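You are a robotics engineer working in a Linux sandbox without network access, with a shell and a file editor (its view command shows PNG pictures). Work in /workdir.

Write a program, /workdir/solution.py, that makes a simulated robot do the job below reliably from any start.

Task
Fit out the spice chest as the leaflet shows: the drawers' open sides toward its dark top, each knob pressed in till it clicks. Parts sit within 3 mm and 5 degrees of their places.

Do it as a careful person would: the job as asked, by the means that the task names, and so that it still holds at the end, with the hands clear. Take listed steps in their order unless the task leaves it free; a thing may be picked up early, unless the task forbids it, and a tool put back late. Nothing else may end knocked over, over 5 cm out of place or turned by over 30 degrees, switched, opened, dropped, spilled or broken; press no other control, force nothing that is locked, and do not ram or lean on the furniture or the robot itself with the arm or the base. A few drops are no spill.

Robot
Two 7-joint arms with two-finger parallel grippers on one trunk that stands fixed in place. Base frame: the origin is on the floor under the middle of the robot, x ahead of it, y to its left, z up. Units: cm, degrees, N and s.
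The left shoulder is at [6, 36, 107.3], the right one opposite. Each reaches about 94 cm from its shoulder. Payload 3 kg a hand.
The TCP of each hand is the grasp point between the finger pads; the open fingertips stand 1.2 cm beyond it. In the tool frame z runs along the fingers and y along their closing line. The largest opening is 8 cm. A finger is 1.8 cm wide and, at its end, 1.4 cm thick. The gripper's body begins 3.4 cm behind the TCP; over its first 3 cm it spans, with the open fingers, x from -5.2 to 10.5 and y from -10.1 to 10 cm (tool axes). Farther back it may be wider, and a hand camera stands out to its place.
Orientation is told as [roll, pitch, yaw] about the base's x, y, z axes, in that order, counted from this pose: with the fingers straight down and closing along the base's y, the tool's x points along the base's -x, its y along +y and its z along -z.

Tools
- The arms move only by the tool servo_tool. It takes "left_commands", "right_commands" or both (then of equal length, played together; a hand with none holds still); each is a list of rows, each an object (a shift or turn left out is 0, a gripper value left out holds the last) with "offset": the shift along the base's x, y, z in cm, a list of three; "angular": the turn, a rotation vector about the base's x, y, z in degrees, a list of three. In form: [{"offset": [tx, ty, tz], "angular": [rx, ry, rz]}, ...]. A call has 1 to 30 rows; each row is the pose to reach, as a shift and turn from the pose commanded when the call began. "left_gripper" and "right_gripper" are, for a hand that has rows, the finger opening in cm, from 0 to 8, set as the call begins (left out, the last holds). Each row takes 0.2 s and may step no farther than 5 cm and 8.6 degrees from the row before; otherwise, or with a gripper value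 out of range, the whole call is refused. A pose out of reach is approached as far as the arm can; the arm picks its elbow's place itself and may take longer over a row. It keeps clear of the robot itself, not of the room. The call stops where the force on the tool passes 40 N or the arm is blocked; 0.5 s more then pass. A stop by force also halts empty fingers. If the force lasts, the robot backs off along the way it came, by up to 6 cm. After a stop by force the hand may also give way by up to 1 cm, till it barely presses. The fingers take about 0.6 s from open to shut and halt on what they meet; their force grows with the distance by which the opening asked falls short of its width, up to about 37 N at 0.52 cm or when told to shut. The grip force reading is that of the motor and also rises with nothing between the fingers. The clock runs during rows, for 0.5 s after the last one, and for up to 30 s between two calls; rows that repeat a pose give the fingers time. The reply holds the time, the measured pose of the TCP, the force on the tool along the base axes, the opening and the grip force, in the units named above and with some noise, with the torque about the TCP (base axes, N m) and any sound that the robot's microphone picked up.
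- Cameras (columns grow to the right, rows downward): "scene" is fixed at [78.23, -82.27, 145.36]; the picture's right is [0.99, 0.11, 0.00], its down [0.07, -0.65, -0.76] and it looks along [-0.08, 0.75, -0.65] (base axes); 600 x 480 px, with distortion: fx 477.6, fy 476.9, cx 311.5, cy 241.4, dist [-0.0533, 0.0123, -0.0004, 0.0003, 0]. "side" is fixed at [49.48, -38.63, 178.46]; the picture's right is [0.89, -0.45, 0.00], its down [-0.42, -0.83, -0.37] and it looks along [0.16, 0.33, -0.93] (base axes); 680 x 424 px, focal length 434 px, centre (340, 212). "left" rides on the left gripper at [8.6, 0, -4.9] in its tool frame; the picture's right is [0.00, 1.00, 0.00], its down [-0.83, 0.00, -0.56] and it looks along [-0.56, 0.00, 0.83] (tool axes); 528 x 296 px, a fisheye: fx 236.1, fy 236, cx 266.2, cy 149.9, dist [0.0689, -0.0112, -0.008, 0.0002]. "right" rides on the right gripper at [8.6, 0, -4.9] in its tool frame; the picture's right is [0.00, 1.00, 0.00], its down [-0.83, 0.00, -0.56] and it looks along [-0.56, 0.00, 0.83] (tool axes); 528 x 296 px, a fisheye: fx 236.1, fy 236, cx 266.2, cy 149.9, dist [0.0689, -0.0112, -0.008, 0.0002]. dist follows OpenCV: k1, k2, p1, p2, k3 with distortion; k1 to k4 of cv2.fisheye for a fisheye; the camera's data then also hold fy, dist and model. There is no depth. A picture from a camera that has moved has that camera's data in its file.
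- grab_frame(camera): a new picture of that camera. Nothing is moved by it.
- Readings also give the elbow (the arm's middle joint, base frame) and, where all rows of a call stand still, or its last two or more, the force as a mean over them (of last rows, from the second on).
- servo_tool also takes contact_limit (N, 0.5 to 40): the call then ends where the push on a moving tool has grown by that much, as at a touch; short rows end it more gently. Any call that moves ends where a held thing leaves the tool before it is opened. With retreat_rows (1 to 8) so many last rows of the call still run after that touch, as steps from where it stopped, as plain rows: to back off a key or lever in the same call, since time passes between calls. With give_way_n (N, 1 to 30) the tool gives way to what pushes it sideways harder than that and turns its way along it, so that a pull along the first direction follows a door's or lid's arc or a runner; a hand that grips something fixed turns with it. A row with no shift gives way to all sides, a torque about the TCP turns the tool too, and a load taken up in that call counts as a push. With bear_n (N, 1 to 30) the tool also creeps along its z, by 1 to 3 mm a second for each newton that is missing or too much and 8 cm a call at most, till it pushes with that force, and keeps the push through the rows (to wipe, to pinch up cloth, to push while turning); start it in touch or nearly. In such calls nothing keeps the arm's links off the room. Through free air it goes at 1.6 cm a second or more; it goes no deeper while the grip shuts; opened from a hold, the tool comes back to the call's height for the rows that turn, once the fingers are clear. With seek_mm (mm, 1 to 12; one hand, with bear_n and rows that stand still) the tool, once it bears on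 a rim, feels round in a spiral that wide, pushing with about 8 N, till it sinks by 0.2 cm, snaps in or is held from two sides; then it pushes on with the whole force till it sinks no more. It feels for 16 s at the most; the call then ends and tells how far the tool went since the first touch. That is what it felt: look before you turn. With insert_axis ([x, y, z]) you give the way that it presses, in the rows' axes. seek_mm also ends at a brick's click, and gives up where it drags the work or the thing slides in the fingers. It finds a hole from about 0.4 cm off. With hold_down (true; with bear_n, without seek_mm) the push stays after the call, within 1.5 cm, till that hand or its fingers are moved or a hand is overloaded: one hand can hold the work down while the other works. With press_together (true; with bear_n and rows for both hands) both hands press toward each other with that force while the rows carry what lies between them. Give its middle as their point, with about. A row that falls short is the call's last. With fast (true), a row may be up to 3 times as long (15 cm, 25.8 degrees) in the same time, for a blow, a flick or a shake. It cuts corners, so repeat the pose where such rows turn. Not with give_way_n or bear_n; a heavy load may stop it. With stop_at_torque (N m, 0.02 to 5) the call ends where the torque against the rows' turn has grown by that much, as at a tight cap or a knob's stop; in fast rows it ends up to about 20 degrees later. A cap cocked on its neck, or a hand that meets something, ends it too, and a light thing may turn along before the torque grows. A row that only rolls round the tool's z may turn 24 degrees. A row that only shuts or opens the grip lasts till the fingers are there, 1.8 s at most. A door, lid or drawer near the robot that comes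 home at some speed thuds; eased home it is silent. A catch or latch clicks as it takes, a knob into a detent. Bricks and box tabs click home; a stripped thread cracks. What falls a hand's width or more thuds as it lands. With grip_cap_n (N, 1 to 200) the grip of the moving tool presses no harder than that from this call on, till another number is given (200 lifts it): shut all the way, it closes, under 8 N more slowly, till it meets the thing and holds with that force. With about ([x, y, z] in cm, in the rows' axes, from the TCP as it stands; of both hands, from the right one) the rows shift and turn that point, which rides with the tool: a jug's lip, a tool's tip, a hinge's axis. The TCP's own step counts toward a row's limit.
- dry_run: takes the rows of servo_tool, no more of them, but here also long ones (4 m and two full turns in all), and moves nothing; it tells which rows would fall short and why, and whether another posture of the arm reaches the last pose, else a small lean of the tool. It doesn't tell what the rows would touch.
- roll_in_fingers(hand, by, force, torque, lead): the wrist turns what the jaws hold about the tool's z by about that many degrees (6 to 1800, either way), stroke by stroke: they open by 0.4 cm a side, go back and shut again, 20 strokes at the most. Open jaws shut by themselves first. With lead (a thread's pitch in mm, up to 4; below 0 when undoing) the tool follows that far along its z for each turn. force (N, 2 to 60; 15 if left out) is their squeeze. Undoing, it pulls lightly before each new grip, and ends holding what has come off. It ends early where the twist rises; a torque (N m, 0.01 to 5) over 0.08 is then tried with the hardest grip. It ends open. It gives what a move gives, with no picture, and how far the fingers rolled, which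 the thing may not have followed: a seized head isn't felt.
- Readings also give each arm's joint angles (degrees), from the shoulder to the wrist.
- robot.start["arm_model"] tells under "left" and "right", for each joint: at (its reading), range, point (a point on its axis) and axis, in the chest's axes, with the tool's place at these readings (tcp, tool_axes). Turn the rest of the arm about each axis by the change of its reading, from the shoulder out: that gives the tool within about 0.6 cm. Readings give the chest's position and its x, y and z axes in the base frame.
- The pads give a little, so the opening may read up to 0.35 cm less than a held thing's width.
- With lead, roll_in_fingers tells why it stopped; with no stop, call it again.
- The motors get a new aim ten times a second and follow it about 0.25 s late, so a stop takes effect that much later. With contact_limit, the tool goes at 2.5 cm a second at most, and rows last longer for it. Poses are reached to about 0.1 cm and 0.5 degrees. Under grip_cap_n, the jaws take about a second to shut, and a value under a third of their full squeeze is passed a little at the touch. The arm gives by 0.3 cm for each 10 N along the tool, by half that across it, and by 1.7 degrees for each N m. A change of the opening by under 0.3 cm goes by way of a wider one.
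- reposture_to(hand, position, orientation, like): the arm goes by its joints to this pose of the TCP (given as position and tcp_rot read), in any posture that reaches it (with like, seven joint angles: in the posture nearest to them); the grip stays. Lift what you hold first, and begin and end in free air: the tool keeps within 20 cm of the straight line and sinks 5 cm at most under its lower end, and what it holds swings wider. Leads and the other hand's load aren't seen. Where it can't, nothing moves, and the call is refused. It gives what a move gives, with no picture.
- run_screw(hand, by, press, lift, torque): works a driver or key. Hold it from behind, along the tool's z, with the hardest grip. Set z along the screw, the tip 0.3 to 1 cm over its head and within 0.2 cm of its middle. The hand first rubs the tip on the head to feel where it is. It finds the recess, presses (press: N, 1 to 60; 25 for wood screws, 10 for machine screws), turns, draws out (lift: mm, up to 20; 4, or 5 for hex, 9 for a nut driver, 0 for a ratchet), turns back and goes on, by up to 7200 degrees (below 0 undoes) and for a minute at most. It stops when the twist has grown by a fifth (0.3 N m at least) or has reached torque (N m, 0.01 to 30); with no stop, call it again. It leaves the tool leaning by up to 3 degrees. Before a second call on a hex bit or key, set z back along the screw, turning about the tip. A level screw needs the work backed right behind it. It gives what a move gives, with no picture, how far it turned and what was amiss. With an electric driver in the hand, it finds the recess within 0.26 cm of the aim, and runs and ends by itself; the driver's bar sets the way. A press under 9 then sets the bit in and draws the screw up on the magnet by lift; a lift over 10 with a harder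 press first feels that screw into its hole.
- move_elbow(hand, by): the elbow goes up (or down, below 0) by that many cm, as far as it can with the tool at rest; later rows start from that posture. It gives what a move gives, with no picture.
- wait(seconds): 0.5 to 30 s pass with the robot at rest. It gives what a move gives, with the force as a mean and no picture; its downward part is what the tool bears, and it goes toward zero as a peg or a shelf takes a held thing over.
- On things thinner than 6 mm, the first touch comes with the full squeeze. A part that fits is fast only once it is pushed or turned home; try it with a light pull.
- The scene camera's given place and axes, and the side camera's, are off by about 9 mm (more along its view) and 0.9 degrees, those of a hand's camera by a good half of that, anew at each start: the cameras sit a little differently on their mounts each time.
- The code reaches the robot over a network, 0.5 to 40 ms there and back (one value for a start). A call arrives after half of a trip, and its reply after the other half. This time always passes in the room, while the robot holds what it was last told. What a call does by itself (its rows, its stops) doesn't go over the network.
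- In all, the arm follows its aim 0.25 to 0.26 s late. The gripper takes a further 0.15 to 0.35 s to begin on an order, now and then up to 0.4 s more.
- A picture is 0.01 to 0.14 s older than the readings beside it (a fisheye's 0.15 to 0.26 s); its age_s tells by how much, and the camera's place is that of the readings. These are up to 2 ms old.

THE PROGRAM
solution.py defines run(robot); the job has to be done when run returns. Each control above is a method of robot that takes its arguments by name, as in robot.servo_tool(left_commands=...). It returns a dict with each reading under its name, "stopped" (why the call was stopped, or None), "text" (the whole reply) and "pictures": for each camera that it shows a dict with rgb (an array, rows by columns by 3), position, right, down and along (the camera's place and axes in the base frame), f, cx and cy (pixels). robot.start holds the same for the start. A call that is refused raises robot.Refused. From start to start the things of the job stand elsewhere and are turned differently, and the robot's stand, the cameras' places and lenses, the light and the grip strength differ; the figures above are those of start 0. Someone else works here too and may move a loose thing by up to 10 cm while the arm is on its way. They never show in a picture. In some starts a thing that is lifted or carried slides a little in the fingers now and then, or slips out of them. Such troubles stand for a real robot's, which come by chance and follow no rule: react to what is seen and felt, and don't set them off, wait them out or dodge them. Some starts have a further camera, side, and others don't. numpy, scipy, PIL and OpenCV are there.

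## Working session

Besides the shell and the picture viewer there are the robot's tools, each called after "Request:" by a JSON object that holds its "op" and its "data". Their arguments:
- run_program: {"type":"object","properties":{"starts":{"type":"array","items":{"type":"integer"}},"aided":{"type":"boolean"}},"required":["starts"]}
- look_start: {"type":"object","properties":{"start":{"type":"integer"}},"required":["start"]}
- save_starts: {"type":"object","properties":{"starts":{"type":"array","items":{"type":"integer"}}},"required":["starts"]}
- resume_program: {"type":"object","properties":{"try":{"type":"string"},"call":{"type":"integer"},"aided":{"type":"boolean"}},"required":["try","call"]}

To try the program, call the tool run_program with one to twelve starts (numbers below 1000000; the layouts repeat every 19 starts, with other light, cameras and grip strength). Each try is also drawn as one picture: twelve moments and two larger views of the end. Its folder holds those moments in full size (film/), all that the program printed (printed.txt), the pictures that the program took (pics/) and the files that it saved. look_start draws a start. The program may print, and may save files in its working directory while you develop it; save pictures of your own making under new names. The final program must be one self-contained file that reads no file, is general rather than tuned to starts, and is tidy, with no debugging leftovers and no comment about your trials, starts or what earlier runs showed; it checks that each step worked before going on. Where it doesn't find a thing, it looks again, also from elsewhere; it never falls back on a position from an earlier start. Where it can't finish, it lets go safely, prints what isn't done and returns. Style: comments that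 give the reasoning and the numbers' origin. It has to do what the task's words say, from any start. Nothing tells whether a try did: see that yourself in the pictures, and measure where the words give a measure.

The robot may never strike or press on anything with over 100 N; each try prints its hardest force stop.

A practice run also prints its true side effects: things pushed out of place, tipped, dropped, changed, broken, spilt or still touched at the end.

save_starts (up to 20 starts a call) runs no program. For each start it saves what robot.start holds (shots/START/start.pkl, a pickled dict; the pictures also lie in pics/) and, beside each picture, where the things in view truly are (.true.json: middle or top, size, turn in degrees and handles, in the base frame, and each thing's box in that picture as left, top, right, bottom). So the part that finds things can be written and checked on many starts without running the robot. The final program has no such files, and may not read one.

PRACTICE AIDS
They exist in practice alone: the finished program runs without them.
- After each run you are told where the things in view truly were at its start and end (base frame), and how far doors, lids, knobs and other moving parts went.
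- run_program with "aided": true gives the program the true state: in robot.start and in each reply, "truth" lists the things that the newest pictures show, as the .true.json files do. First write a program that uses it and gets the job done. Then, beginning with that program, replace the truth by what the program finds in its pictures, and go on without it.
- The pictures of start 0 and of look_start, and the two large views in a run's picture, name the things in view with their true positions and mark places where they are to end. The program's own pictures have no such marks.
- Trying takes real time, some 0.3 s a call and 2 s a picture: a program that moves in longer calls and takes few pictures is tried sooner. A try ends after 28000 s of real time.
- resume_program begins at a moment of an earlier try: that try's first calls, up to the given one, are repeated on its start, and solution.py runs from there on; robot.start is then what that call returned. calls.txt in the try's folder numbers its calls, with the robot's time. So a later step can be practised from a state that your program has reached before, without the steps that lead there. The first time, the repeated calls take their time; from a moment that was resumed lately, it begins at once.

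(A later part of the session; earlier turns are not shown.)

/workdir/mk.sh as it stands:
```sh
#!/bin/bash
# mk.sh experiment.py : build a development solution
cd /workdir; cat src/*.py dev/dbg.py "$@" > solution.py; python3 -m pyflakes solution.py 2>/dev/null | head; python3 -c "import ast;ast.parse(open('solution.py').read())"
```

```bash
cd /workdir && cat src/60_grips.py; cat dev/dbg.py
```

```text
# ---------------------------------------------------------------------------------------------
# Choosing grips and viewpoints
# ---------------------------------------------------------------------------------------------
TILTS = np.radians(np.arange(-60, 61, 7.5))
PAD = np.array([[x, 0, z] for x in (-0.6, 0, 0.6) for z in (-0.4, 0, 0.4, 0.8)])  # points well within a finger pad
PAD_CORNERS = np.array([[x, 0, 1.0] for x in (-0.7, 0.7)])  # all that a leaning finger gets onto a flat board


def frame_of(origin, closing, ahead):
    result = np.eye(4)
    result[:3, :3], result[:3, 3] = np.array([np.cross(closing, ahead), closing, ahead]).T, origin
    return result


def fan(origin, closing, inward, tilts=TILTS):
    """Tool poses at one point, tilted about the closing line, and both ways round."""
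    return [frame_of(origin, way * closing, np.cos(tilt) * inward + np.sin(tilt) * np.cross(closing, inward))
            for tilt in tilts for way in (-1, 1)]


def board_grips(thing):
    """Across any side that fits between the fingers, from any of the four faces in between."""
    axes, tools, widths, costs = np.eye(3), [], [], []
    for closing, outer, along in itertools.permutations(range(3)):
        if thing.half[closing] > 3.65:
            continue
        furthest = max(0.0, thing.half[along] - 0.9)
        for side, shift, depth in itertools.product((-1, 1), np.unique(np.linspace(-furthest, furthest, 7)),
                                                    (-1.0, -0.8, -0.55, -0.2, 0.2, 0.6, 1.0)):
            origin = thing.centre + side * (thing.half[outer] - depth) * axes[outer] + shift * axes[along]
            poses = fan(origin, axes[closing], -side * axes[outer])
            tools += poses
            widths += [2 * thing.half[closing]] * len(poses)
            # Best is the middle, across the thickness, with the pads just all on the wood.
            costs += [0.2 * abs(shift) + 0.8 * abs(depth - 0.6) + 1.5 * (closing != 1)] * len(poses)
    tools, widths, costs = np.array(tools), np.array(widths), np.array(costs)

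    def touching(spots):
        """How many of these spots lie on wood, on the finger that has fewer."""
        pads = spots + np.multiply.outer(np.outer((-1, 1), widths / 2 - 0.25), axes[1])[..., None, :]
        pads = pads @ tools[:, :3, :3].transpose(0, 2, 1) + tools[:, None, :3, 3]
        on_wood = depth_in(thing.shape.boxes, pads.reshape(-1, 3)).max(axis=1) > 0
        return on_wood.reshape(pads.shape[:3]).sum(axis=2).min(axis=0)

    area = touching(PAD)
    keep = (area >= 3) | (touching(PAD_CORNERS) > 0) & (widths > 1) & (thing.kind in BOARDS)
    keep &= gaps(solids(HAND[~FINGERS], tools), solids_of([thing]), 0.6) > 0.4
    return tools[keep], widths[keep], (costs + 0.06 * (len(PAD) - area) + 1.0 * (area < 3))[keep]


def knob_grips(thing):
    """Across the head, which may lie a little beyond the middle of the pads."""
    tools, costs = [], []
    for angle in np.radians(np.arange(0, 180, 15)):
        for tool in fan((0, 0, HEAD), np.array([np.cos(angle), np.sin(angle), 0]), -UP, np.radians(np.arange(-165, 166, 7.5))):
            for aside, short in ((0, 0.15), (0, 0.45), (0, 0.75), (-0.35, 0.7), (0.35, 0.7)):
                tools.append(tool @ pose((aside, 0, -short)))
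                costs.append(2 * short ** 2 + 2 * abs(aside))
    return np.array(tools), np.full(len(tools), 2 * HEAD_RADIUS), np.array(costs)


def case_grips(thing):
    """Across a wall, clear of its grooves and of the feet; or, as when it is full, across a foot or
    the strip of the top that stands proud of the walls."""
    ways = []
    for normal, inner, outer in (((1, 0, 0), 7.6, 8.8), ((-1, 0, 0), 7.6, 8.8), ((0, -1, 0), 7.7, 8.9), ((0, 1, 0), 7.7, 9.83)):
        ways += [(np.multiply(normal, (inner + outer) / 2) + shift * np.cross(UP, normal) + (RIM - 0.8) * UP,
                  normal, outer - inner, 0.1 * abs(shift)) for shift in (-4.2, 0, 4.2)]
    ways += [((x, 9.365, RIM + FINGERTIP + 0.12), (0, 1, 0), 0.93, 2 + 0.1 * abs(x)) for x in (-7, -3.5, 0, 3.5, 7)]
    ways += [((x, -9.95, RIM - 0.8), (1, 0, 0), 3.56, 2) for x in (-7.02, 7.02)]
    grips = [(tool, width, cost) for origin, closing, width, cost in ways
             for tool in fan(origin, np.array(closing, float), -UP, TILTS[5:-5])]
    return tuple(map(np.array, zip(*grips)))


@functools.cache
def grips_of(kind):
    """The ways to hold a kind of thing: tool poses in its frame, its width there, and their costs."""
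    return {'knob': knob_grips, 'case': case_grips}.get(kind, board_grips)(Thing(kind, np.eye(4)))


def opening_for(width):
    return np.minimum(8.0, width + 1.5)


# Where each hand waits, and the room that it then takes from the other one, which has to pass under it.
PARKED = {'left': tool_pose((56, 38, 103), 0), 'right': tool_pose((54, -50, 103), 0)}
TAKEN = {side: grown(arm_solids(other, np.array([shifted(PARKED[other], -drop * UP) for drop in (0, 8)]), 8.0), 2.0).reshape(-1, 5, 3)
         for side, other in (('left', 'right'), ('right', 'left'))}


def crowding(side, tools, widths, obstacles):
    """What nearness to other things costs a hand that is about to shut, or has just opened."""
    arms = arm_solids(side, tools, opening_for(widths))
    gap = gaps(arms, obstacles, 0.8)
    return np.where((gap < 0) | (gaps(arms, np.concatenate([BENCH_TOP, TAKEN[side]]), 0.1) < 0), np.inf, 2 * (1 - gap / 0.8) ** 2)


# Tool poses with the fingertips at the origin.
POKES = np.array([tool_pose((0, 0, 0), yaw, lean * level_pose(0, 0, 0, angle)[:2, 0]) @ pose((0, 0, -FINGERTIP))
                  for yaw in range(0, 360, 15) for lean in (0, 15, 30, 45) for angle in range(0, 360 if lean else 1, 45)])


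def poking(hand, tools, obstacles):
    """What tool poses cost a hand with shut fingers."""
    return strain(hand.side, tools) + crowding(hand.side, tools, np.full(len(tools), -1.5), obstacles)


# `pick` and `grip` are tool poses in the thing's frame: before and after the fingers shut.
Plan = collections.namedtuple('Plan', 'cost hand thing pick grip width goal')


class Holds:
    """The grips by which a hand can take a thing where it is, or the one in which it has it.  With
    `ends`, only those in which it could be brought to one of these poses, turned about the vertical."""

    def __init__(self, hand, thing, obstacles, ends=None):
        self.hand, self.thing, self.obstacles = hand, thing, obstacles
        if hand.held is thing:
            self.picks = self.grips = inverse(hand.hold)[None]
            self.widths, self.costs = np.array([hand.width]), np.zeros(1)
            return
        grips, widths, costs = grips_of(thing.kind)
        picks = grips
        if thing.kind in STEPS and thing.kind != 'knob' and upright_stretch(hand.side, thing.middle) > STRETCH - 1:
            # Leaning adds reach.  A part may be taken askew, since it tips into line as the fingers shut;
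            # a board has 6 degrees of play in the rest.
            some = np.flatnonzero((widths < 5) & (costs < 1))
            for skew in (-4, 4) if thing.kind in BOARDS else (-10, -5, 5, 10):
                picks = np.concatenate([picks, grips[some] @ pose(turn=(skew, 0, 0))])
                grips, widths = np.concatenate([grips, grips[some]]), np.r_[widths, widths[some]]
                costs = np.r_[costs, costs[some] + 0.25 * abs(skew)]
        tools = thing.pose @ picks
        costs = costs + strain(hand.side, tools) + hand.reluctance(tools)
        if ends is not None:
            costs[(np.array(ends)[:, 2, :3] @ grips[:, :3, 2].T).min(axis=0) > -np.cos(np.radians(MOST_LEAN))] = np.inf
        open_ = np.isfinite(costs)
        costs[open_] += crowding(hand.side, tools[open_], widths[open_], obstacles)
        keep = np.isfinite(costs)
        self.picks, self.grips, self.widths, self.costs = picks[keep], grips[keep], widths[keep], costs[keep]

    def best(self, goals, extra=0.0, spare=0.0, most_lean=MOST_LEAN):
        """The cheapest grip that also brings the thing to one of the goals, or at least to `spare`
        above it.  `extra` is each goal's own cost."""
        side = self.hand.side
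        tools = shifted(np.array(goals)[:, None] @ self.grips, spare * UP)
        costs = self.costs + strain(side, tools, most_lean) + self.hand.reluctance(tools) + np.reshape(extra, (-1, 1))
        costs = np.where(stretch(side, shifted(tools, 6 * UP)) > STRETCH, np.inf, costs).ravel()  # it comes from above
        tools, order, best = tools.reshape(-1, 4, 4), np.argsort(costs), None
        for start in range(0, min(3000, np.isfinite(costs).sum()), 150):
            batch = order[start:start + 150]
            if best and costs[batch[0]] >= best.cost:
                break
            total = costs[batch] + crowding(side, tools[batch], self.widths[batch % len(self.grips)], self.obstacles)
            if total.min() < (best.cost if best else np.inf):
                goal, k = divmod(batch[total.argmin()], len(self.grips))
                best = Plan(total.min(), self.hand, self.thing, self.picks[k], self.grips[k], self.widths[k], goals[goal])
        return best


def cheapest(plans):
    return min(filter(None, plans), key=lambda plan: plan.cost, default=None)


def meeting(part, tools, obstacles, place):
    """The cost and pose of the best way for a part to be in both hands near a place: both lean alike,
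    toward each other.  `tools` gives, for each hand, its grip and opening."""
    left, right = (tools[hand][0][:3, 2] for hand in sorted(tools, key=lambda hand: hand.side))
    middle = frame_of(np.mean([grip[:3, 3] for grip, _ in tools.values()], axis=0), unit(right - left), unit(left + right))
    frames = np.array([tool_pose(place + shift, yaw, (0, -lean)) for yaw in range(-75, 76, 15) for lean in (0, 15)
                       for shift in itertools.product((0, 5), (-8, 0, 8), (0, 4, 8))]) @ inverse(middle)
    costs, arms = 0.1 * (frames[:, :3, 3] - place)[:, 2], {}
    for hand, (grip, opening) in tools.items():
        costs += strain(hand.side, frames @ grip) + 0.01 * strain(hand.side, drawn_back(frames @ grip, 8))
        costs += hand.reluctance(frames @ grip)
        arms[hand] = arm_solids(hand.side, frames @ grip, opening)
        costs[gaps(np.concatenate([arms[hand], solids(part.bounds, frames)], axis=1), obstacles) < 2.5] = np.inf
    for k in np.argsort(costs)[:min(20, np.isfinite(costs).sum())]:
        # One hand has to come and the other to go, each along its own axis.
        if all((gaps(arm_solids(hand.side, np.array([drawn_back(frames[k] @ grip, back) for back in (0, 4, 8)]), opening),
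                     arms[hand.other][k]) > [1.5, 1.5, 2.5]).all() for hand, (grip, opening) in tools.items()):
            return costs[k], frames[k]
    return np.inf, None


def passing(holds, seats, place):
    """Plans for the giver and the taker that pass a part on in the air, into a grip that can bring it
    to one of the seats, or at least stand it upright."""
    part, giver, taker = holds.thing, holds.hand, holds.hand.other
    grips, widths, costs = grips_of(part.kind)
    tools = np.array(seats)[:, None] @ grips
    lean = posture(taker.side, tools)[2].min(axis=0)
    costs = costs + np.minimum(strain(taker.side, tools, 32).min(axis=0), np.where(lean < 46, 4 + (lean / 25) ** 2, np.inf))
    useful = np.argsort(costs)[:min(600, np.isfinite(costs).sum())]
    hands = [solids(hand_boxes(opening_for(widths[useful])), drawn_back(grips[useful], back)) for back in (0, 4, 8)]
    pairs = []
    for k in np.argsort(holds.costs)[:60]:
        apart = np.degrees(np.arccos(np.clip(grips[useful, :3, 2] @ holds.grips[k, :3, 2], -1, 1)))
        room = gaps(np.concatenate(hands, axis=1), solids(hand_boxes(opening_for(holds.widths[k])), holds.grips[k]))
        total = holds.costs[k] + costs[useful] + 2 * (apart / 50) ** 2 - 0.5 * room
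        total[(room < 1.5) | (apart < 45) | (apart > 2 * MOST_LEAN)] = np.inf
        pairs += [(total[n], k, useful[n]) for n in np.argsort(total)[:3] if np.isfinite(total[n])]
    options = []
    for total, k, n in sorted(pairs)[:30]:
        both = {giver: (holds.grips[k], opening_for(holds.widths[k])), taker: (grips[n], opening_for(widths[n]))}
        cost, frame = meeting(part, both, holds.obstacles, place)
        if frame is not None:
            cost += holds.costs[k] + costs[n]
            options.append((Plan(cost, giver, part, holds.picks[k], holds.grips[k], holds.widths[k], frame),
                            Plan(cost, taker, part, grips[n], grips[n], widths[n], frame)))
    return min(options, key=lambda plans: plans[0].cost, default=None)


def view_table():
    """Places for a hand camera round a target at the origin, and tool poses that aim it there."""
    mount = frame_of((8.6, 0, -4.9), unit(np.array([-0.83, 0, -0.56])), unit(np.array([-0.56, 0, 0.83])))
    eyes, tools = [], []
    for azimuth, zenith, distance in itertools.product(range(0, 360, 20), (12, 30, 44, 56, 64), (21, 26, 31, 37)):
        sight = level_pose(0, 0, 0, azimuth) @ pose(turn=(0, zenith, 0)) @ pose((0, 0, distance)) @ DOWNWARD
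        eyes.append(sight[:3, 3])
        tools.append([sight @ pose(turn=(0, 0, roll)) @ inverse(mount) for roll in range(0, 360, 30)])
    return np.array(eyes), np.array(tools)


EYES, VIEW_TOOLS = view_table()
CLUTTER = block(45, 130, -130, 80, TABLE, TABLE + 10)  # where anything may be, even unseen


def viewpoint(hand, target, merits, obstacles):
    """The cost and tool pose of this hand's best view of a target, given a merit for each of EYES."""
    tools = shifted(VIEW_TOOLS, target)
    way = np.linalg.norm(tools[..., :3, 3] - hand.tool[:3, 3], axis=-1)
    way += 0.1 * np.abs(posture(hand.side, tools)[1] - posture(hand.side, hand.tool)[1])
    across = ramp(-np.sign(SHOULDER[hand.side][1]) * tools[..., 1, 3], 20, 40)  # it would fence the other arm in
    costs = (0.08 * strain(hand.side, tools, 50) + hand.reluctance(tools) + 0.004 * way + 2 * across - merits[:, None]).ravel()
    tools, order = tools.reshape(-1, 4, 4), np.argsort(costs)
    for start in range(0, np.isfinite(costs).sum(), 100):
        batch = order[start:start + 100]
        clear = batch[gaps(hand.solids(tools[batch], 8.0), np.concatenate([obstacles, CLUTTER, TAKEN[hand.side]])) > 2.0]
        if len(clear):
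            return costs[clear[0]], tools[clear[0]]
    return np.inf, None


# ---- development helpers
import pickle, time, traceback, os, resource
np.set_printoptions(precision=2,suppress=True,linewidth=200,legacy='1.25')
LOG=open('log.txt','w')
def log(*a): print(*a,file=LOG,flush=True)
KIND={'spice chest case':'case','one-groove shelf':'lower shelf','two-groove shelf':'upper shelf','divider':'divider','small drawer':'small drawer','wide drawer':'wide drawer','drawer knob':'knob','knob rack':'rack','shelf rest':'rest'}
class Spy:
    def __init__(s,r): s.r=r; s.start=r.start; s.Refused=r.Refused; s.last=r.start; s.n=0; s.np=0; s.f=open('log.pkl','wb'); s.truth=[]
    def __getattr__(s,name):
        def f(**k):
            out=getattr(s.r,name)(**k); s.n+=1
            if name=='grab_frame':
                p={a:b for a,b in out['pictures'][k['camera']].items() if a!='rgb'}; s.truth=out.get('truth',[])
                s.dump('pic',dict(n=s.n,i=s.np,side=k['camera'],read={a:b for a,b in s.last.items() if a not in('pictures','truth')},pic=p,truth=s.truth,state=state()))
                log(f'#{s.n} pic {s.np}',k['camera']); s.np+=1
            elif name=='dry_run': log(f'#{s.n} dry',out['text'][:300])
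            else:
                s.last=out
                hs=[h for h in('left','right') if h+'_commands' in k or k.get('hand')==h]; k={a:b for a,b in k.items() if a!='hand'}
                ex=[l[:150] for l in out['text'].split('\n') if not l.startswith(('hardest','stops so','left_','right_','chest','time','left joints','right joints'))]
                for h in hs:
                    log(f"#{s.n} {out['time']:.1f} {h[0]} n{len(k.get(h+'_commands',[]))}",{a[-7:]:(round(b,1) if isinstance(b,float) else b) for a,b in k.items() if 'commands' not in a} or '',np.array(out[h+'_position']),np.array(out[h+'_tcp_rot']),'F',np.array(out[h+'_force']),'o',out[h+'_opening'],*(['ELBOW',out['left_elbow']] if out['left_elbow'][1]>42 else []),ex or '')
            return out
        return f
    def dump(s,*a): pickle.dump(a,s.f); s.f.flush()
JOB=SPY=None
def state():
    if JOB is None: return None
    return dict(things=[(t.kind,t.pose.copy(),t.lost,t.signs.copy(),t.place if t.host else None) for t in JOB.things],drawn=JOB.drawn.copy(),front=JOB.front,walls=JOB.walls,
      hands={h.side:dict(mount=h.camera.mount.copy(),bench=h.camera.bench,held=JOB.things.index(h.held) if h.held else None,hold=h.hold,width=h.width) for h in JOB.hands})
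def six(T): return np.r_[T[:3,3],turn_between(np.eye(4),T)]
def brief(a):
    if isinstance(a,Thing): return f'{a.kind}@{a.middle.round(1)}'
    if isinstance(a,Hand): return a.side
    if isinstance(a,Plan): return f'{a.hand.side} {brief(a.thing)} cost {a.cost:.1f} w {a.width:.1f} at {(a.thing.pose@a.pick)[:3,3]} {tool_angles(a.hand.side,a.thing.pose@a.pick).round()}'
    if isinstance(a,np.ndarray): return str(a[:3,3]) if a.shape==(4,4) else str(a) if a.size<7 else ''
    if isinstance(a,(float,np.floating)): return f'{a:.2f}'
    if isinstance(a,(bool,np.bool_,int,str)): return str(a)
    return ''
def trace(cls,name,before=False):
    f=getattr(cls,name)
    def g(s,*a,**k):
        if before: log('>>',name,*map(brief,a))
        p=a[0].pose if a and isinstance(a[0],Thing) else None
        h=a[0].hold if name=='gauge' else None; c=s.case.pose
        try: r=f(s,*a,**k)
        except Mishap as m:
            if not hasattr(m,'told'): m.told=1; log('!! MISHAP',name,m,m.place)
            raise
        x=''
        if p is not None: x=f'moved {(a[0].pose-p)[:2,3]} {wrapped(yaw_of(a[0].pose)-yaw_of(p)):.1f}'
        if h is not None:
            t=a[0].held; d=np.r_[to_world(a[0].hold,t.centre)-to_world(h,t.centre),turn_between(h,a[0].hold)]
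            x=f'hold {d} case {(s.case.pose-c)[:2,3]} {wrapped(yaw_of(s.case.pose)-yaw_of(c)):.1f} in case {six(inverse(s.case.pose)@t.pose)[:3]}'
        if not before or r is not None: log('<<',name,*([] if before else map(brief,a)),'=',brief(r),x)
        return r
    setattr(cls,name,g)
for n in ('hand_over','grasp','insert','put_down','review','slide','uncover','drag','advance','inspect'): trace(Job,n,True)
for n in ('confirm','gauge','press','watch','enter','lower'): trace(Job,n)
def stock(tag):
    log('STOCK',tag,*[f"{''.join(w[0] for w in t.kind.split())}{'?' if t.lost else ''}({t.middle[0]:.1f},{t.middle[1]:.1f},{yaw_of(t.pose):.0f}{'' if tilt_of(t.pose)<1 else ',t%d'%tilt_of(t.pose)}){t.signs.round() if t.signs.any() else ''}" for t in JOB.standing])
_tf=Job.tell_faces
def tf(s,v): _tf(s,v); stock('')
Job.tell_faces=tf
def run(robot):
    global JOB,SPY
    SPY=Spy(robot); JOB=Job(SPY)
    try: prepare(JOB); JOB.work()
    except Exception: log(traceback.format_exc()); print('CRASH',traceback.format_exc()[-300:])
    try: JOB.finish()
    except Exception: log(traceback.format_exc()); print('CRASH',traceback.format_exc()[-300:])
    log('END',[t.kind for t in JOB.all(*STEPS) if not t.host],'cpu',round(time.process_time()),'MB',resource.getrusage(0).ru_maxrss//1024)
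START=int(os.getcwd().split('start')[-1])
def prepare(j): pass
def restore(j,run,pic):
    f=open(f'/workdir/runs/{run}/log.pkl','rb')
    while True:
        k,p=pickle.load(f)
        if k=='pic' and p['i']==pic: break
    st=p['state']; j.front,j.walls,j.drawn=st['front'],walls_at(st['walls'][1,3,1]-st['walls'][1,4,1]),st['drawn']
    for t,(k,T,lost,signs,place) in zip(j.things,st['things']):
        t.pose,t.lost,t.signs,t.place=T,lost,signs,place; t.host=j.case if place is not None else None; t.home=place is not None
    for h in j.hands:
        d=st['hands'][h.side]; h.camera.mount[:]=d['mount']; h.camera.bench=d['bench']; h.hold,h.width=d['hold'],d['width']; h.held=None if d['held'] is None else j.things[d['held']]
```

```bash
cd /workdir && ./mk.sh && rm -rf old/src_025 && cp -r src old/src_025 && df -h . | tail -1
```

```text
/dev/vda        252G  4.0G   78G   5% /
```

Request:
{"op": "run_program", "data": {"starts": [88,89,90,91,92,93,94,95,96,97], "aided": false}}

```text
start 88: the program ran to its end; ended at 954 s after 661 calls; force stops 0; side effects: none; picture: runs/025_start88/film.png
truly, at the start (base frame, cm): spice chest case middle [74.5, 4.5, 78.1], turned 80.0 degrees; one-groove shelf middle [86.2, 29.7, 78.2], turned -121.0 degrees; two-groove shelf middle [81.1, 32.8, 78.2], turned -121.0 degrees; divider middle [77.7, 38.7, 78.2], turned -121.0 degrees; divider middle [74.3, 33.1, 78.2], turned -121.0 degrees; wide drawer middle [70.4, -36.8, 77.5], turned -90.0 degrees; small drawer middle [77.3, -18.8, 77.5], turned 85.0 degrees; small drawer middle [62.5, -14.5, 77.5], turned 37.0 degrees; small drawer middle [86.6, -12.9, 77.5], turned -112.0 degrees; small drawer middle [94.1, -29.6, 77.5], turned 168.0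 degrees; drawer knob middle [88.9, 12.9, 75.5], turned 145.0 degrees; drawer knob middle [59.8, 0.6, 75.5], turned -44.0 degrees; drawer knob middle [70.2, 49.3, 75.5], turned 63.0 degrees; drawer knob middle [55.2, 29.9, 75.5], turned 81.0 degrees; drawer knob middle [78.5, 19.2, 75.5], turned 44.0 degrees; knob rack middle [63.0, 30.5, 74.9], turned -90.0 degrees
truly, at the end (base frame, cm): spice chest case middle [70.5, 2.4, 78.1], turned 80.0 degrees; one-groove shelf middle [73.2, 1.9, 78.1], turned 80.0 degrees; two-groove shelf middle [67.9, 2.9, 78.1], turned 80.0 degrees; divider middle [70.5, 2.4, 78.1], turned 170.0 degrees; divider middle [65.2, 3.4, 78.1], turned -10.0 degrees; wide drawer middle [75.8, 1.3, 78.1], turned 80.0 degrees; small drawer middle [71.2, 6.4, 78.1], turned 80.0 degrees; small drawer middle [69.9, -1.5, 78.1], turned 80.0 degrees; small drawer middle [64.5, -0.4, 78.1], turned 80.0 degrees; small drawer middle [66.0, 7.3, 78.1], turned 80.0 degrees; drawer knob middle [69.9, -1.5, 82.2], turned 150.0 degrees; drawer knob middle [64.5, -0.4, 82.2], turned -103.0 degrees; drawer knob middle [75.8, 1.3, 82.2], turned -2.0 degrees; drawer knob middle [71.2, 6.4, 82.2], turned -1.0 degrees; drawer knob middle [66.0, 7.3, 82.2], turned 110.0 degrees; knob rack middle [63.0, 30.5, 74.9], turned -90.0 degrees
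The chest is fitted out.

start 89: the program ran to its end; ended at 1154 s after 766 calls; force stops 0; side effects: none; picture: runs/025_start89/film.png
truly, at the start (base frame, cm): spice chest case middle [76.3, -5.8, 78.1], turned 90.0 degrees; one-groove shelf middle [84.3, 24.9, 78.2], turned -87.0 degrees; two-groove shelf middle [78.4, 24.6, 78.2], turned -87.0 degrees; divider middle [72.2, 27.5, 78.2], turned -87.0 degrees; divider middle [72.6, 20.9, 78.2], turned -87.0 degrees; wide drawer middle [62.3, -20.8, 77.5], turned -90.0 degrees; small drawer middle [69.5, 9.2, 77.5], turned 171.0 degrees; small drawer middle [79.2, -41.5, 77.5], turned -91.0 degrees; small drawer middle [76.9, -23.0, 77.5], turned 176.0 degrees; small drawer middle [92.2, -34.4, 77.5], turned -160.0 degrees; drawer knob middle [56.6, 28.5, 75.5], turned -17.0 degrees; drawer knob middle [56.6, 2.2, 75.5], turned 76.0 degrees; drawer knob middle [84.3, 37.1, 75.5], turned -171.0 degrees; drawer knob middle [76.8, 8.8, 75.5], turned -78.0 degrees; drawer knob middle [60.4, 12.1, 75.5], turned 73.0 degrees; knob rack middle [63.0, 25.5, 74.9], turned -90.0 degrees
truly, at the end (base frame, cm): spice chest case middle [70.6, -6.2, 78.1], turned 91.0 degrees; one-groove shelf middle [73.4, -6.2, 78.1], turned 91.0 degrees; two-groove shelf middle [68.0, -6.3, 78.1], turned -89.0 degrees; divider middle [70.7, -6.2, 78.1], turned 2.0 degrees; divider middle [65.2, -6.4, 78.1], turned 1.0 degrees; wide drawer middle [76.1, -6.1, 78.1], turned 91.0 degrees; small drawer middle [70.6, -2.3, 78.1], turned 91.0 degrees; small drawer middle [65.3, -10.3, 78.1], turned 91.0 degrees; small drawer middle [70.8, -10.3, 78.1], turned 91.0 degrees; small drawer middle [65.1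, -2.4, 78.1], turned 91.0 degrees; drawer knob middle [65.1, -2.4, 82.2], turned -54.0 degrees; drawer knob middle [70.6, -2.3, 82.2], turned 83.0 degrees; drawer knob middle [65.3, -10.3, 82.2], turned 67.0 degrees; drawer knob middle [70.8, -10.3, 82.2], turned 21.0 degrees; drawer knob middle [76.1, -6.1, 82.2], turned 59.0 degrees; knob rack middle [63.0, 25.5, 74.9], turned -90.0 degrees
Trouble: the small drawer slipped out of the fingers.
Trouble: the fingers did not get the small drawer.
The chest is fitted out.

start 90: the program ran to its end; ended at 826 s after 572 calls; force stops 0; side effects: none; picture: runs/025_start90/film.png
truly, at the start (base frame, cm): spice chest case middle [69.3, -3.1, 78.1], turned 88.0 degrees; one-groove shelf middle [87.4, 25.7, 78.2], turned -86.0 degrees; two-groove shelf middle [81.5, 25.3, 78.2], turned -86.0 degrees; divider middle [75.3, 28.2, 78.2], turned -86.0 degrees; divider middle [75.7, 21.6, 78.2], turned -86.0 degrees; wide drawer middle [70.7, -20.4, 77.5], turned 164.0 degrees; small drawer middle [67.4, -30.5, 77.5], turned 73.0 degrees; small drawer middle [86.1, -7.7, 77.5], turned -21.0 degrees; small drawer middle [77.2, -41.5, 77.5], turned 66.0 degrees; small drawer middle [95.8, -29.6, 77.5], turned 115.0 degrees; drawer knob middle [76.4, 43.4, 75.5], turned -154.0 degrees; drawer knob middle [61.1, 9.9, 75.5], turned -80.0 degrees; drawer knob middle [56.1, 17.2, 75.5], turned 102.0 degrees; drawer knob middle [74.0, 15.2, 75.5], turned 32.0 degrees; drawer knob middle [83.3, 38.9, 75.5], turned 22.0 degrees; knob rack middle [63.0, 25.5, 74.9], turned -90.0 degrees
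truly, at the end (base frame, cm): spice chest case middle [69.3, -3.1, 78.1], turned 88.0 degrees; one-groove shelf middle [72.0, -3.3, 78.1], turned 88.0 degrees; two-groove shelf middle [66.7, -3.0, 78.1], turned -92.0 degrees; divider middle [69.4, -3.1, 78.1], turned 178.0 degrees; divider middle [64.0, -2.9, 78.1], turned -3.0 degrees; wide drawer middle [74.7, -3.3, 78.1], turned 88.0 degrees; small drawer middle [69.2, -7.0, 78.1], turned 88.0 degrees; small drawer middle [63.8, -6.9, 78.1], turned 88.0 degrees; small drawer middle [69.5, 0.8, 78.1], turned 88.0 degrees; small drawer middle [64.2, 1.1, 78.1], turned 88.0 degrees; drawer knob middle [64.2, 1.1, 82.2], turned 144.0 degrees; drawer knob middle [74.7, -3.3, 82.2], turned -40.0 degrees; drawer knob middle [69.2, -7.0, 82.2], turned 64.0 degrees; drawer knob middle [69.5, 0.8, 82.2], turned 30.0 degrees; drawer knob middle [63.8, -6.9, 82.2], turned -51.0 degrees; knob rack middle [63.0, 25.5, 74.9], turned -90.0 degrees
The chest is fitted out.

start 91: the program ran to its end; ended at 1054 s after 712 calls; force stops 0; side effects: none; picture: runs/025_start91/film.png
truly, at the start (base frame, cm): spice chest case middle [78.8, 2.9, 78.1], turned 178.0 degrees; one-groove shelf middle [87.0, 26.9, 78.2], turned -105.0 degrees; two-groove shelf middle [81.2, 28.5, 78.2], turned -105.0 degrees; divider middle [76.3, 33.3, 78.2], turned -105.0 degrees; divider middle [74.5, 26.9, 78.2], turned -105.0 degrees; wide drawer middle [61.3, -30.9, 77.5], turned -73.0 degrees; small drawer middle [74.7, -25.7, 77.5], turned 99.0 degrees; small drawer middle [65.6, -14.1, 77.5], turned 78.0 degrees; small drawer middle [83.9, -18.8, 77.5], turned 70.0 degrees; small drawer middle [74.6,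 -46.9, 77.5], turned -6.0 degrees; drawer knob middle [60.8, 11.8, 75.5], turned -107.0 degrees; drawer knob middle [57.3, -8.6, 75.5], turned -29.0 degrees; drawer knob middle [89.2, 16.0, 75.5], turned 96.0 degrees; drawer knob middle [65.1, -5.4, 75.5], turned 105.0 degrees; drawer knob middle [63.6, 0.8, 75.5], turned -173.0 degrees; knob rack middle [63.0, 25.5, 74.9], turned -90.0 degrees
truly, at the end (base frame, cm): spice chest case middle [71.2, 2.6, 78.1], turned 178.0 degrees; one-groove shelf middle [71.2, 5.3, 78.1], turned 178.0 degrees; two-groove shelf middle [71.0, -0.1, 78.1], turned -2.0 degrees; divider middle [71.1, 2.6, 78.1], turned -92.0 degrees; divider middle [71.0, -2.8, 78.1], turned -91.0 degrees; wide drawer middle [71.5, 8.0, 78.1], turned 178.0 degrees; small drawer middle [67.2, 2.7, 78.1], turned 178.0 degrees; small drawer middle [75.0, 2.5, 78.1], turned 178.0 degrees; small drawer middle [67.0, -2.7, 78.1], turned 178.0 degrees; small drawer middle [75.0, -2.9, 78.1], turned 178.0 degrees; drawer knob middle [75.0, 2.5, 82.2], turned -95.0 degrees; drawer knob middle [71.5, 8.0, 82.2], turned 42.0 degrees; drawer knob middle [67.0, -2.7, 82.2], turned 48.0 degrees; drawer knob middle [67.2, 2.7, 82.2], turned 140.0 degrees; drawer knob middle [75.0, -2.9, 82.2], turned -37.0 degrees; knob rack middle [63.0, 25.5, 74.9], turned -90.0 degrees
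The chest is fitted out.

start 92: the program ran to its end; ended at 961 s after 667 calls; force stops 0; side effects: none; picture: runs/025_start92/film.png
truly, at the start (base frame, cm): spice chest case middle [80.2, -9.4, 78.1], turned -3.0 degrees; one-groove shelf middle [85.0, 20.5, 78.2], turned -90.0 degrees; two-groove shelf middle [79.0, 20.5, 78.2], turned -90.0 degrees; divider middle [73.0, 23.8, 78.2], turned -90.0 degrees; divider middle [73.0, 17.2, 78.2], turned -90.0 degrees; wide drawer middle [63.2, -36.7, 77.5], turned -100.0 degrees; small drawer middle [64.7, -15.4, 77.5], turned -85.0 degrees; small drawer middle [89.1, -41.7, 77.5], turned -48.0 degrees; small drawer middle [75.0, -38.0, 77.5], turned -104.0 degrees; small drawer middle [75.9, -25.2, 77.5], turned -20.0 degrees; drawer knob middle [66.2, 4.9, 75.5], turned -172.0 degrees; drawer knob middle [70.8, 5.4, 75.5], turned -107.0 degrees; drawer knob middle [59.1, 34.1, 75.5], turned -59.0 degrees; drawer knob middle [93.3, 29.6, 75.5], turned -72.0 degrees; drawer knob middle [80.7, 9.0, 75.5], turned -19.0 degrees; knob rack middle [63.0, 20.5, 74.9], turned -90.0 degrees
truly, at the end (base frame, cm): spice chest case middle [70.2, -8.5, 78.1], turned -3.0 degrees; one-groove shelf middle [70.1, -11.3, 78.1], turned -3.0 degrees; two-groove shelf middle [70.3, -5.9, 78.1], turned -3.0 degrees; divider middle [70.5, -3.2, 78.1], turned -93.0 degrees; divider middle [70.2, -8.5, 78.1], turned -93.0 degrees; wide drawer middle [69.8, -13.9, 78.1], turned -3.0 degrees; small drawer middle [66.2, -8.4, 78.1], turned -3.0 degrees; small drawer middle [74.4, -3.4, 78.1], turned -3.0 degrees; small drawer middle [74.2, -8.8, 78.1], turned -3.0 degrees; small drawer middle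 [66.6, -2.9, 78.1], turned -3.0 degrees; drawer knob middle [66.6, -2.9, 82.2], turned 46.0 degrees; drawer knob middle [74.2, -8.8, 82.2], turned -72.0 degrees; drawer knob middle [66.2, -8.4, 82.2], turned -78.0 degrees; drawer knob middle [69.8, -13.9, 82.2], turned -46.0 degrees; drawer knob middle [74.4, -3.4, 82.2], turned 11.0 degrees; knob rack middle [63.0, 20.5, 74.9], turned -90.0 degrees
The chest is fitted out.

start 93: the program ran to its end; ended at 1048 s after 724 calls; force stops 0; side effects: none; picture: runs/025_start93/film.png
truly, at the start (base frame, cm): spice chest case middle [75.6, 1.9, 78.1], turned 92.0 degrees; one-groove shelf middle [88.8, 27.8, 78.2], turned -95.0 degrees; two-groove shelf middle [82.9, 28.4, 78.2], turned -95.0 degrees; divider middle [77.2, 32.2, 78.2], turned -95.0 degrees; divider middle [76.6, 25.7, 78.2], turned -95.0 degrees; wide drawer middle [62.9, -24.4, 77.5], turned -96.0 degrees; small drawer middle [76.3, -14.1, 77.5], turned 132.0 degrees; small drawer middle [65.7, -38.0, 77.5], turned -167.0 degrees; small drawer middle [73.8, -32.0, 77.5], turned -86.0 degrees; small drawer middle [89.4, -28.9, 77.5], turned -112.0 degrees; drawer knob middle [67.1, 39.7, 75.5], turned -62.0 degrees; drawer knob middle [56.7, 36.5, 75.5], turned -178.0 degrees; drawer knob middle [61.6, 7.3, 75.5], turned -127.0 degrees; drawer knob middle [58.6, 42.2, 75.5], turned -100.0 degrees; drawer knob middle [59.6, -9.3, 75.5], turned 1.0 degrees; knob rack middle [63.0, 25.5, 74.9], turned -90.0 degrees
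truly, at the end (base frame, cm): spice chest case middle [69.8, 1.9, 78.1], turned 92.0 degrees; one-groove shelf middle [72.5, 1.9, 78.1], turned 92.0 degrees; two-groove shelf middle [67.1, 1.7, 78.1], turned -88.0 degrees; divider middle [69.8, 1.8, 78.1], turned -178.0 degrees; divider middle [64.4, 1.6, 78.1], turned 2.0 degrees; wide drawer middle [75.2, 2.0, 78.1], turned 92.0 degrees; small drawer middle [70.0, -2.1, 78.1], turned 92.0 degrees; small drawer middle [64.3, 5.5, 78.1], turned 92.0 degrees; small drawer middle [69.6, 5.7, 78.1], turned 92.0 degrees; small drawer middle [64.5, -2.3, 78.1], turned 92.0 degrees; drawer knob middle [64.3, 5.5, 82.2], turned -127.0 degrees; drawer knob middle [75.2, 2.0, 82.2], turned 143.0 degrees; drawer knob middle [69.6, 5.7, 82.2], turned 160.0 degrees; drawer knob middle [64.5, -2.3, 82.2], turned -148.0 degrees; drawer knob middle [70.0, -2.1, 82.2], turned -121.0 degrees; knob rack middle [63.0, 25.5, 74.9], turned -90.0 degrees
Trouble: the knob is not where it was.
The chest is fitted out.

start 94: the program ran to its end; ended at 900 s after 613 calls; force stops 0; side effects: none; picture: runs/025_start94/film.png
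truly, at the start (base frame, cm): spice chest case middle [79.0, 10.3, 78.1], turned -119.0 degrees; one-groove shelf middle [84.5, 38.1, 78.2], turned -92.0 degrees; two-groove shelf middle [78.5, 38.3, 78.2], turned -92.0 degrees; divider middle [72.6, 41.8, 78.2], turned -92.0 degrees; divider middle [72.4, 35.2, 78.2], turned -92.0 degrees; wide drawer middle [59.6, 15.5, 77.5], turned -98.0 degrees; small drawer middle [73.2, -26.2, 77.5], turned -75.0 degrees; small drawer middle [86.3, -24.6, 77.5], turned -71.0 degrees; small drawer middle [84.3, -9.0, 77.5], turned -16.0 degrees; small drawer middle [67.0, -7.6, 77.5], turned 176.0 degrees; drawer knob middle [67.9, 26.9, 75.5], turned -85.0 degrees; drawer knob middle [90.8, 30.1, 75.5], turned 171.0 degrees; drawer knob middle [57.1, 30.7, 75.5], turned 138.0 degrees; drawer knob middle [55.7, 34.6, 75.5], turned 175.0 degrees; drawer knob middle [56.5, 46.0, 75.5], turned 35.0 degrees; knob rack middle [63.0, 35.5, 74.9], turned -90.0 degrees
truly, at the end (base frame, cm): spice chest case middle [70.0, -0.6, 78.1], turned -119.0 degrees; one-groove shelf middle [67.6, 0.7, 78.1], turned -119.0 degrees; two-groove shelf middle [72.4, -1.9, 78.1], turned -119.0 degrees; divider middle [74.7, -3.2, 78.1], turned 151.0 degrees; divider middle [70.0, -0.7, 78.1], turned -29.0 degrees; wide drawer middle [65.3, 2.0, 78.1], turned -119.0 degrees; small drawer middle [71.9, 2.8, 78.1], turned -119.0 degrees; small drawer middle [76.7, 0.3, 78.1], turned -119.0 degrees; small drawer middle [72.9, -6.7, 78.1], turned -119.0 degrees; small drawer middle [68.1, -4.2, 78.1], turned -119.0 degrees; drawer knob middle [65.3, 2.0, 82.2], turned -128.0 degrees; drawer knob middle [76.7, 0.3, 82.2], turned 67.0 degrees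; drawer knob middle [68.1, -4.2, 82.2], turned 161.0 degrees; drawer knob middle [72.9, -6.7, 82.2], turned 75.0 degrees; drawer knob middle [71.9, 2.8, 82.2], turned 101.0 degrees; knob rack middle [63.0, 35.5, 74.9], turned -90.0 degrees
Trouble: the divider is not where it was.
The chest is fitted out.

start 95: the program ran to its end; ended at 1195 s after 789 calls; force stops 0; side effects: none; picture: runs/025_start95/film.png
truly, at the start (base frame, cm): spice chest case middle [80.1, -10.1, 78.1], turned 95.0 degrees; one-groove shelf middle [82.4, 23.2, 78.2], turned -90.0 degrees; two-groove shelf middle [76.4, 23.1, 78.2], turned -90.0 degrees; divider middle [70.4, 26.4, 78.2], turned -90.0 degrees; divider middle [70.4, 19.8, 78.2], turned -90.0 degrees; wide drawer middle [59.5, -34.0, 77.5], turned 73.0 degrees; small drawer middle [61.0, -18.3, 77.5], turned 1.0 degrees; small drawer middle [82.4, -45.1, 77.5], turned -171.0 degrees; small drawer middle [59.9, -1.0, 77.5], turned 84.0 degrees; small drawer middle [77.2, -29.3, 77.5], turned 60.0 degrees; drawer knob middle [77.7, 6.0, 75.5], turned -40.0 degrees; drawer knob middle [85.4, 34.2, 75.5], turned -104.0 degrees; drawer knob middle [57.3, 21.3, 75.5], turned -143.0 degrees; drawer knob middle [70.8, 5.1, 75.5], turned 107.0 degrees; drawer knob middle [85.6, 11.9, 75.5], turned 97.0 degrees; knob rack middle [63.0, 20.5, 74.9], turned -90.0 degrees
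truly, at the end (base frame, cm): spice chest case middle [68.0, -10.1, 78.1], turned 95.0 degrees; one-groove shelf middle [70.7, -9.9, 78.1], turned 95.0 degrees; two-groove shelf middle [65.3, -10.3, 78.1], turned -85.0 degrees; divider middle [62.6, -10.6, 78.1], turned -175.0 degrees; divider middle [68.0, -10.1, 78.1], turned -175.0 degrees; wide drawer middle [73.4, -9.7, 78.1], turned 95.0 degrees; small drawer middle [67.6, -6.2, 78.1], turned 95.0 degrees; small drawer middle [62.2, -6.7, 78.1], turned 95.0 degrees; small drawer middle [68.4, -14.1, 78.1], turned 95.0 degrees; small drawer middle [63.0, -14.5, 78.1], turned 95.0 degrees; drawer knob middle [63.0, -14.5, 82.2], turned -77.0 degrees; drawer knob middle [68.4, -14.1, 82.2], turned -104.0 degrees; drawer knob middle [67.6, -6.2, 82.2], turned -109.0 degrees; drawer knob middle [62.2, -6.7, 82.2], turned -174.0 degrees; drawer knob middle [73.4, -9.7, 82.2], turned 56.0 degrees; knob rack middle [63.0, 20.5, 74.9], turned -90.0 degrees
Trouble: the fingers did not get the small drawer.
Trouble: the lower shelf slipped out of the fingers.
Trouble: the wide drawer slipped out of the fingers.
Trouble: the wide drawer is not felt at home.
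The chest is fitted out.

start 96: the program ran to its end; ended at 820 s after 569 calls; force stops 0; side effects: none; picture: runs/025_start96/film.png
truly, at the start (base frame, cm): spice chest case middle [76.7, -1.4, 78.1], turned 140.0 degrees; one-groove shelf middle [85.0, 22.2, 78.2], turned -90.0 degrees; two-groove shelf middle [79.0, 22.1, 78.2], turned -90.0 degrees; divider middle [73.0, 25.4, 78.2], turned -90.0 degrees; divider middle [73.0, 18.8, 78.2], turned -90.0 degrees; wide drawer middle [65.4, -34.5, 77.5], turned 91.0 degrees; small drawer middle [61.1, -20.7, 77.5], turned 171.0 degrees; small drawer middle [77.2, -21.1, 77.5], turned 107.0 degrees; small drawer middle [79.7, -34.2, 77.5], turned 46.0 degrees; small drawer middle [90.2, -26.5, 77.5], turned -59.0 degrees; drawer knob middle [57.9, 23.9, 75.5], turned 172.0 degrees; drawer knob middle [67.6, 15.6, 75.5], turned 72.0 degrees; drawer knob middle [64.6, 41.5, 75.5], turned -45.0 degrees; drawer knob middle [67.6, 26.1, 75.5], turned 6.0 degrees; drawer knob middle [72.9, 35.3, 75.5], turned 134.0 degrees; knob rack middle [63.0, 25.5, 74.9], turned -90.0 degrees
truly, at the end (base frame, cm): spice chest case middle [71.5, -1.5, 78.1], turned 140.0 degrees; one-groove shelf middle [73.3, 0.5, 78.1], turned 141.0 degrees; two-groove shelf middle [69.8, -3.7, 78.1], turned -40.0 degrees; divider middle [68.1, -5.7, 78.1], turned -130.0 degrees; divider middle [71.6, -1.6, 78.1], turned -129.0 degrees; wide drawer middle [75.0, 2.5, 78.1], turned 141.0 degrees; small drawer middle [74.6, -4.1, 78.1], turned 140.0 degrees; small drawer middle [71.1, -8.2, 78.1], turned 141.0 degrees; small drawer middle [68.6, 0.9, 78.1], turned 141.0 degrees; small drawer middle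 [65.0, -3.2, 78.1], turned 140.0 degrees; drawer knob middle [65.0, -3.2, 82.2], turned -143.0 degrees; drawer knob middle [74.6, -4.1, 82.2], turned -2.0 degrees; drawer knob middle [68.6, 0.9, 82.2], turned -65.0 degrees; drawer knob middle [71.1, -8.2, 82.2], turned -106.0 degrees; drawer knob middle [75.0, 2.5, 82.2], turned 138.0 degrees; knob rack middle [63.0, 25.5, 74.9], turned -90.0 degrees
The chest is fitted out.

start 97: the program ran to its end; ended at 1002 s after 696 calls; force stops 0; side effects: none; picture: runs/025_start97/film.png
truly, at the start (base frame, cm): spice chest case middle [75.0, -0.5, 78.1], turned 90.0 degrees; one-groove shelf middle [89.1, 23.9, 78.2], turned -94.0 degrees; two-groove shelf middle [83.1, 24.3, 78.2], turned -94.0 degrees; divider middle [77.3, 28.0, 78.2], turned -94.0 degrees; divider middle [76.9, 21.4, 78.2], turned -94.0 degrees; wide drawer middle [58.0, -14.5, 77.5], turned 86.0 degrees; small drawer middle [72.0, -42.2, 77.5], turned 115.0 degrees; small drawer middle [71.9, -26.4, 77.5], turned -42.0 degrees; small drawer middle [81.2, -16.3, 77.5], turned 133.0 degrees; small drawer middle [83.4, -26.7, 77.5], turned 164.0 degrees; drawer knob middle [76.2, 13.0, 75.5], turned -113.0 degrees; drawer knob middle [55.3, 30.3, 75.5], turned 52.0 degrees; drawer knob middle [82.4, 36.1, 75.5], turned -82.0 degrees; drawer knob middle [74.4, 35.2, 75.5], turned 144.0 degrees; drawer knob middle [68.5, 42.3, 75.5], turned 58.0 degrees; knob rack middle [63.0, 25.5, 74.9], turned -90.0 degrees
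truly, at the end (base frame, cm): spice chest case middle [70.7, -0.9, 78.1], turned 90.0 degrees; one-groove shelf middle [73.4, -0.9, 78.1], turned 90.0 degrees; two-groove shelf middle [68.0, -0.8, 78.1], turned -90.0 degrees; divider middle [65.3, -0.9, 78.1], turned 0.0 degrees; divider middle [70.7, -0.9, 78.1], turned 179.0 degrees; wide drawer middle [76.1, -1.0, 78.1], turned 90.0 degrees; small drawer middle [70.7, 3.0, 78.1], turned 90.0 degrees; small drawer middle [65.3, 3.0, 78.1], turned 90.0 degrees; small drawer middle [70.7, -4.9, 78.1], turned 90.0 degrees; small drawer middle [65.2, -4.9, 78.1], turned 90.0 degrees; drawer knob middle [65.3, 3.0, 82.2], turned 100.0 degrees; drawer knob middle [76.1, -1.0, 82.2], turned -20.0 degrees; drawer knob middle [65.2, -4.9, 82.2], turned -122.0 degrees; drawer knob middle [70.7, -4.9, 82.2], turned 63.0 degrees; drawer knob middle [70.7, 3.0, 82.2], turned -4.0 degrees; knob rack middle [63.0, 25.5, 74.9], turned -90.0 degrees
Trouble: the wide drawer is not where it was.
Trouble: the knob slipped out of the fingers.
The chest is fitted out.
```

```bash
cd /workdir; ls runs/025_start95 runs/025_start95/film; cat dev/ev.sh; for s in 89 93 94 95 97; do echo "== $s"; grep -n "MISHAP\|>> hand_over\|>> drag\|>> uncover\|>> put_down\|ELBOW\|^END" runs/025_start$s/log.txt | cut -c1-170 | head -24; done
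```

```text
runs/025_start95:
calls.txt
film
film.png
log.pkl
log.txt
pics
printed.txt
solution.py

runs/025_start95/film:
00_0s.png
01_32s.png
02_68s.png
03_138s.png
04_194s.png
05_276s.png
06_431s.png
07_595s.png
08_774s.png
09_905s.png
10_1059s.png
11_1195s.png
#!/bin/bash
# ev.sh run pattern before after : events only
grep -E "^>>|MISHAP|INJECT|^<< (confirm|press|enter|lower)" /workdir/runs/$1/log.txt | sed 's/  */ /g; s/\[ /[/g; s/ \]/]/g' | grep -v "^<< ${SKIP:-confirm}" | grep -B$3 -A$4 -m${5:-1} -E -- "$2" | cut -c1-${W:-150}
== 89
78:>> put_down right [ 62. -30.  74.]
337:!! MISHAP insert the small drawer slipped out of the fingers [ 76.82 -22.87  77.41]
364:>> hand_over small drawer@[ 90.5 -28.   76.3]
366:>> drag small drawer@[ 90.5 -28.   76.3]
399:>> hand_over small drawer@[ 84.3 -27.3  76.3]
413:!! MISHAP grasp the fingers did not get the small drawer [ 84.21 -27.3   76.26]
430:>> hand_over small drawer@[ 84.3 -27.3  76.3]
443:>> put_down right [ 67.6  -48.    77.57]
468:>> put_down right [ 64. -48.  74.]
855:END [] cpu 147 MB 307
== 93
74:>> put_down left [76. 42. 74.]
75:#90 144.1 l n15  [75.56 41.96 83.43] [ -0.3 -22.7 -14.8] F [-1.3 -0.1  0.7] o 1.79 ELBOW [31.38, 43.07, 126.53] 
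76:#91 145.0 l n2  [75.66 42.01 78.8 ] [  0.  -22.7 -15. ] F [-0.8 -0.2  0.7] o 1.79 ELBOW [33.42, 43.26, 123.71] 
80:#94 147.2 l n1  [75.75 41.94 77.27] [ -0.1 -21.9 -15. ] F [ 0.2  0.4 -0.3] o 1.8 ELBOW [34.04, 43.1, 122.75] 
81:#96 148.9 l n1  [75.79 41.91 77.39] [  0.3 -21.5 -15.1] F [-0.3  0.   0. ] o 1.81 ELBOW [33.99, 43.25, 122.83] 
82:#98 150.7 l n1  [75.82 42.07 77.4 ] [  0.3 -21.6 -15.1] F [-0.3  1.   0.9] o 1.81 ELBOW [33.97, 43.21, 122.48] 
83:#99 152.8 l n15 {'t_limit': 2.5} [75.74 42.03 76.87] [ -0.1 -21.2 -15. ] F [ 0.2 -0.2  0.5] o 1.81 ELBOW [33.73, 43.05, 122.79] ["stopped in row 8 (left hand): the for
84:#100 153.7 l n1 {'gripper': 3.3} [75.74 42.03 76.87] [ -0.1 -21.2 -15. ] F [ 0.3 -0.5 -0.4] o 3.28 ELBOW [33.73, 43.05, 122.79] 
85:#101 155.6 l n7  [75.78 42.2  83.97] [ -0.1 -21.2 -14.9] F [ 0.5 -1.3 -1.2] o 3.28 ELBOW [31.32, 42.57, 126.65] 
90:#104 160.9 r n15 {'gripper': 3.3} [ 60.62 -14.12  85.9 ] [-2.5  0.5 25.1] F [ 0.9  0.4 -0.4] o 3.3 ELBOW [31.32, 42.57, 126.65] 
91:#105 162.4 r n5  [59.53 -9.36 83.53] [-0.1  0.2 57.6] F [1.1 0.1 0.1] o 3.3 ELBOW [31.32, 42.57, 126.65] 
94:#108 164.9 r n4  [59.46 -9.38 79.17] [-0.1  0.1 57.5] F [ 0.5 -0.3  0.1] o 3.3 ELBOW [31.32, 42.57, 126.65] 
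95:#110 167.9 r n7 {'t_limit': 5} [59.51 -9.37 76.46] [-0.1  0.1 57.4] F [-0.4  0.1  0.7] o 3.3 ELBOW [31.32, 42.57, 126.65] 
98:#113 170.1 r n1 {'gripper': 0.0} [59.5  -9.38 76.47] [-0.1  0.1 57.4] F [ 0.8 -0.6  0.7] o 1.79 ELBOW [31.32, 42.57, 126.65] 
99:#114 171.7 r n5  [59.45 -9.39 78.93] [-0.1  0.1 57.4] F [-0.1  0.7 -0.4] o 1.79 ELBOW [31.32, 42.57, 126.65] 
100:>> put_down right [ 76. -44.  74.]
101:#115 175.2 r n15  [ 75.94 -44.17  83.19] [ -0.1  -0.1 104.9] F [-0.5  0.   0.5] o 1.79 ELBOW [31.32, 42.57, 126.65] 
102:#116 176.1 r n0 {'by': 20} [ 75.87 -44.16  83.15] [ -0.1  -0.2 104.9] F [ 0.3 -0.3  0.1] o 1.79 ELBOW [31.32, 42.57, 126.65] ['right hand out of reach, approached as 
103:#117 177.0 r n2  [ 75.95 -44.06  78.38] [ -0.1  -0.1 105. ] F [0.  0.4 0.5] o 1.79 ELBOW [31.32, 42.57, 126.65] 
104:#118 177.8 r n0 {'by': 20} [ 75.95 -44.05  78.38] [ -0.1  -0.2 104.9] F [-0.1  1.1  0. ] o 1.79 ELBOW [31.32, 42.57, 126.65] ['right hand out of reach, approached as 
108:#121 179.8 r n1  [ 76.07 -43.85  76.83] [  0.    1.  104.9] F [-0.1 -0.4 -0.2] o 1.79 ELBOW [31.32, 42.57, 126.65] 
109:#123 182.7 r n15 {'t_limit': 2.5} [ 76.06 -43.89  76.46] [  0.    0.9 104.9] F [0.5 0.5 0. ] o 1.79 ELBOW [31.32, 42.57, 126.65] ["stopped in row 7 (right hand): the 
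110:#124 183.8 r n1 {'gripper': 3.3} [ 75.99 -43.94  76.48] [  0.    1.  104.9] F [-1.   1.  -0.4] o 3.26 ELBOW [31.32, 42.57, 126.65] 
111:#125 185.7 r n7  [ 75.99 -44.04  83.64] [  0.    1.  104.9] F [ 0.1 -0.4  0. ] o 3.26 ELBOW [31.32, 42.57, 126.65] 
== 94
76:>> put_down right [ 62. -24.  74.]
103:>> put_down right [ 68. -40.  74.]
262:!! MISHAP grasp the divider is not where it was [72.71 41.76 78.2 ]
692:END [] cpu 114 MB 302
== 95
75:!! MISHAP grasp the fingers did not get the small drawer [59.93 -0.99 77.6 ]
124:>> put_down right [ 70. -42.  74.]
152:>> put_down left [62. 40. 74.]
211:!! MISHAP advance the lower shelf slipped out of the fingers [82.35 23.33 77.53]
604:!! MISHAP insert the wide drawer slipped out of the fingers [ 60.57 -31.91  77.46]
635:!! MISHAP press the wide drawer is not felt at home [73.34 -9.63 78.18]
657:>> hand_over wide drawer@[ 67.  -35.9  76.3]
891:END [] cpu 140 MB 306
== 97
65:!! MISHAP grasp the wide drawer is not where it was [ 57.91 -14.51  77.6 ]
673:!! MISHAP insert the knob slipped out of the fingers [75.82 12.7  75.59]
698:>> hand_over knob@[77.1 14.7 74.8]
713:>> put_down left [ 61.46 -20.    74.4 ]
779:END [] cpu 121 MB 307
```

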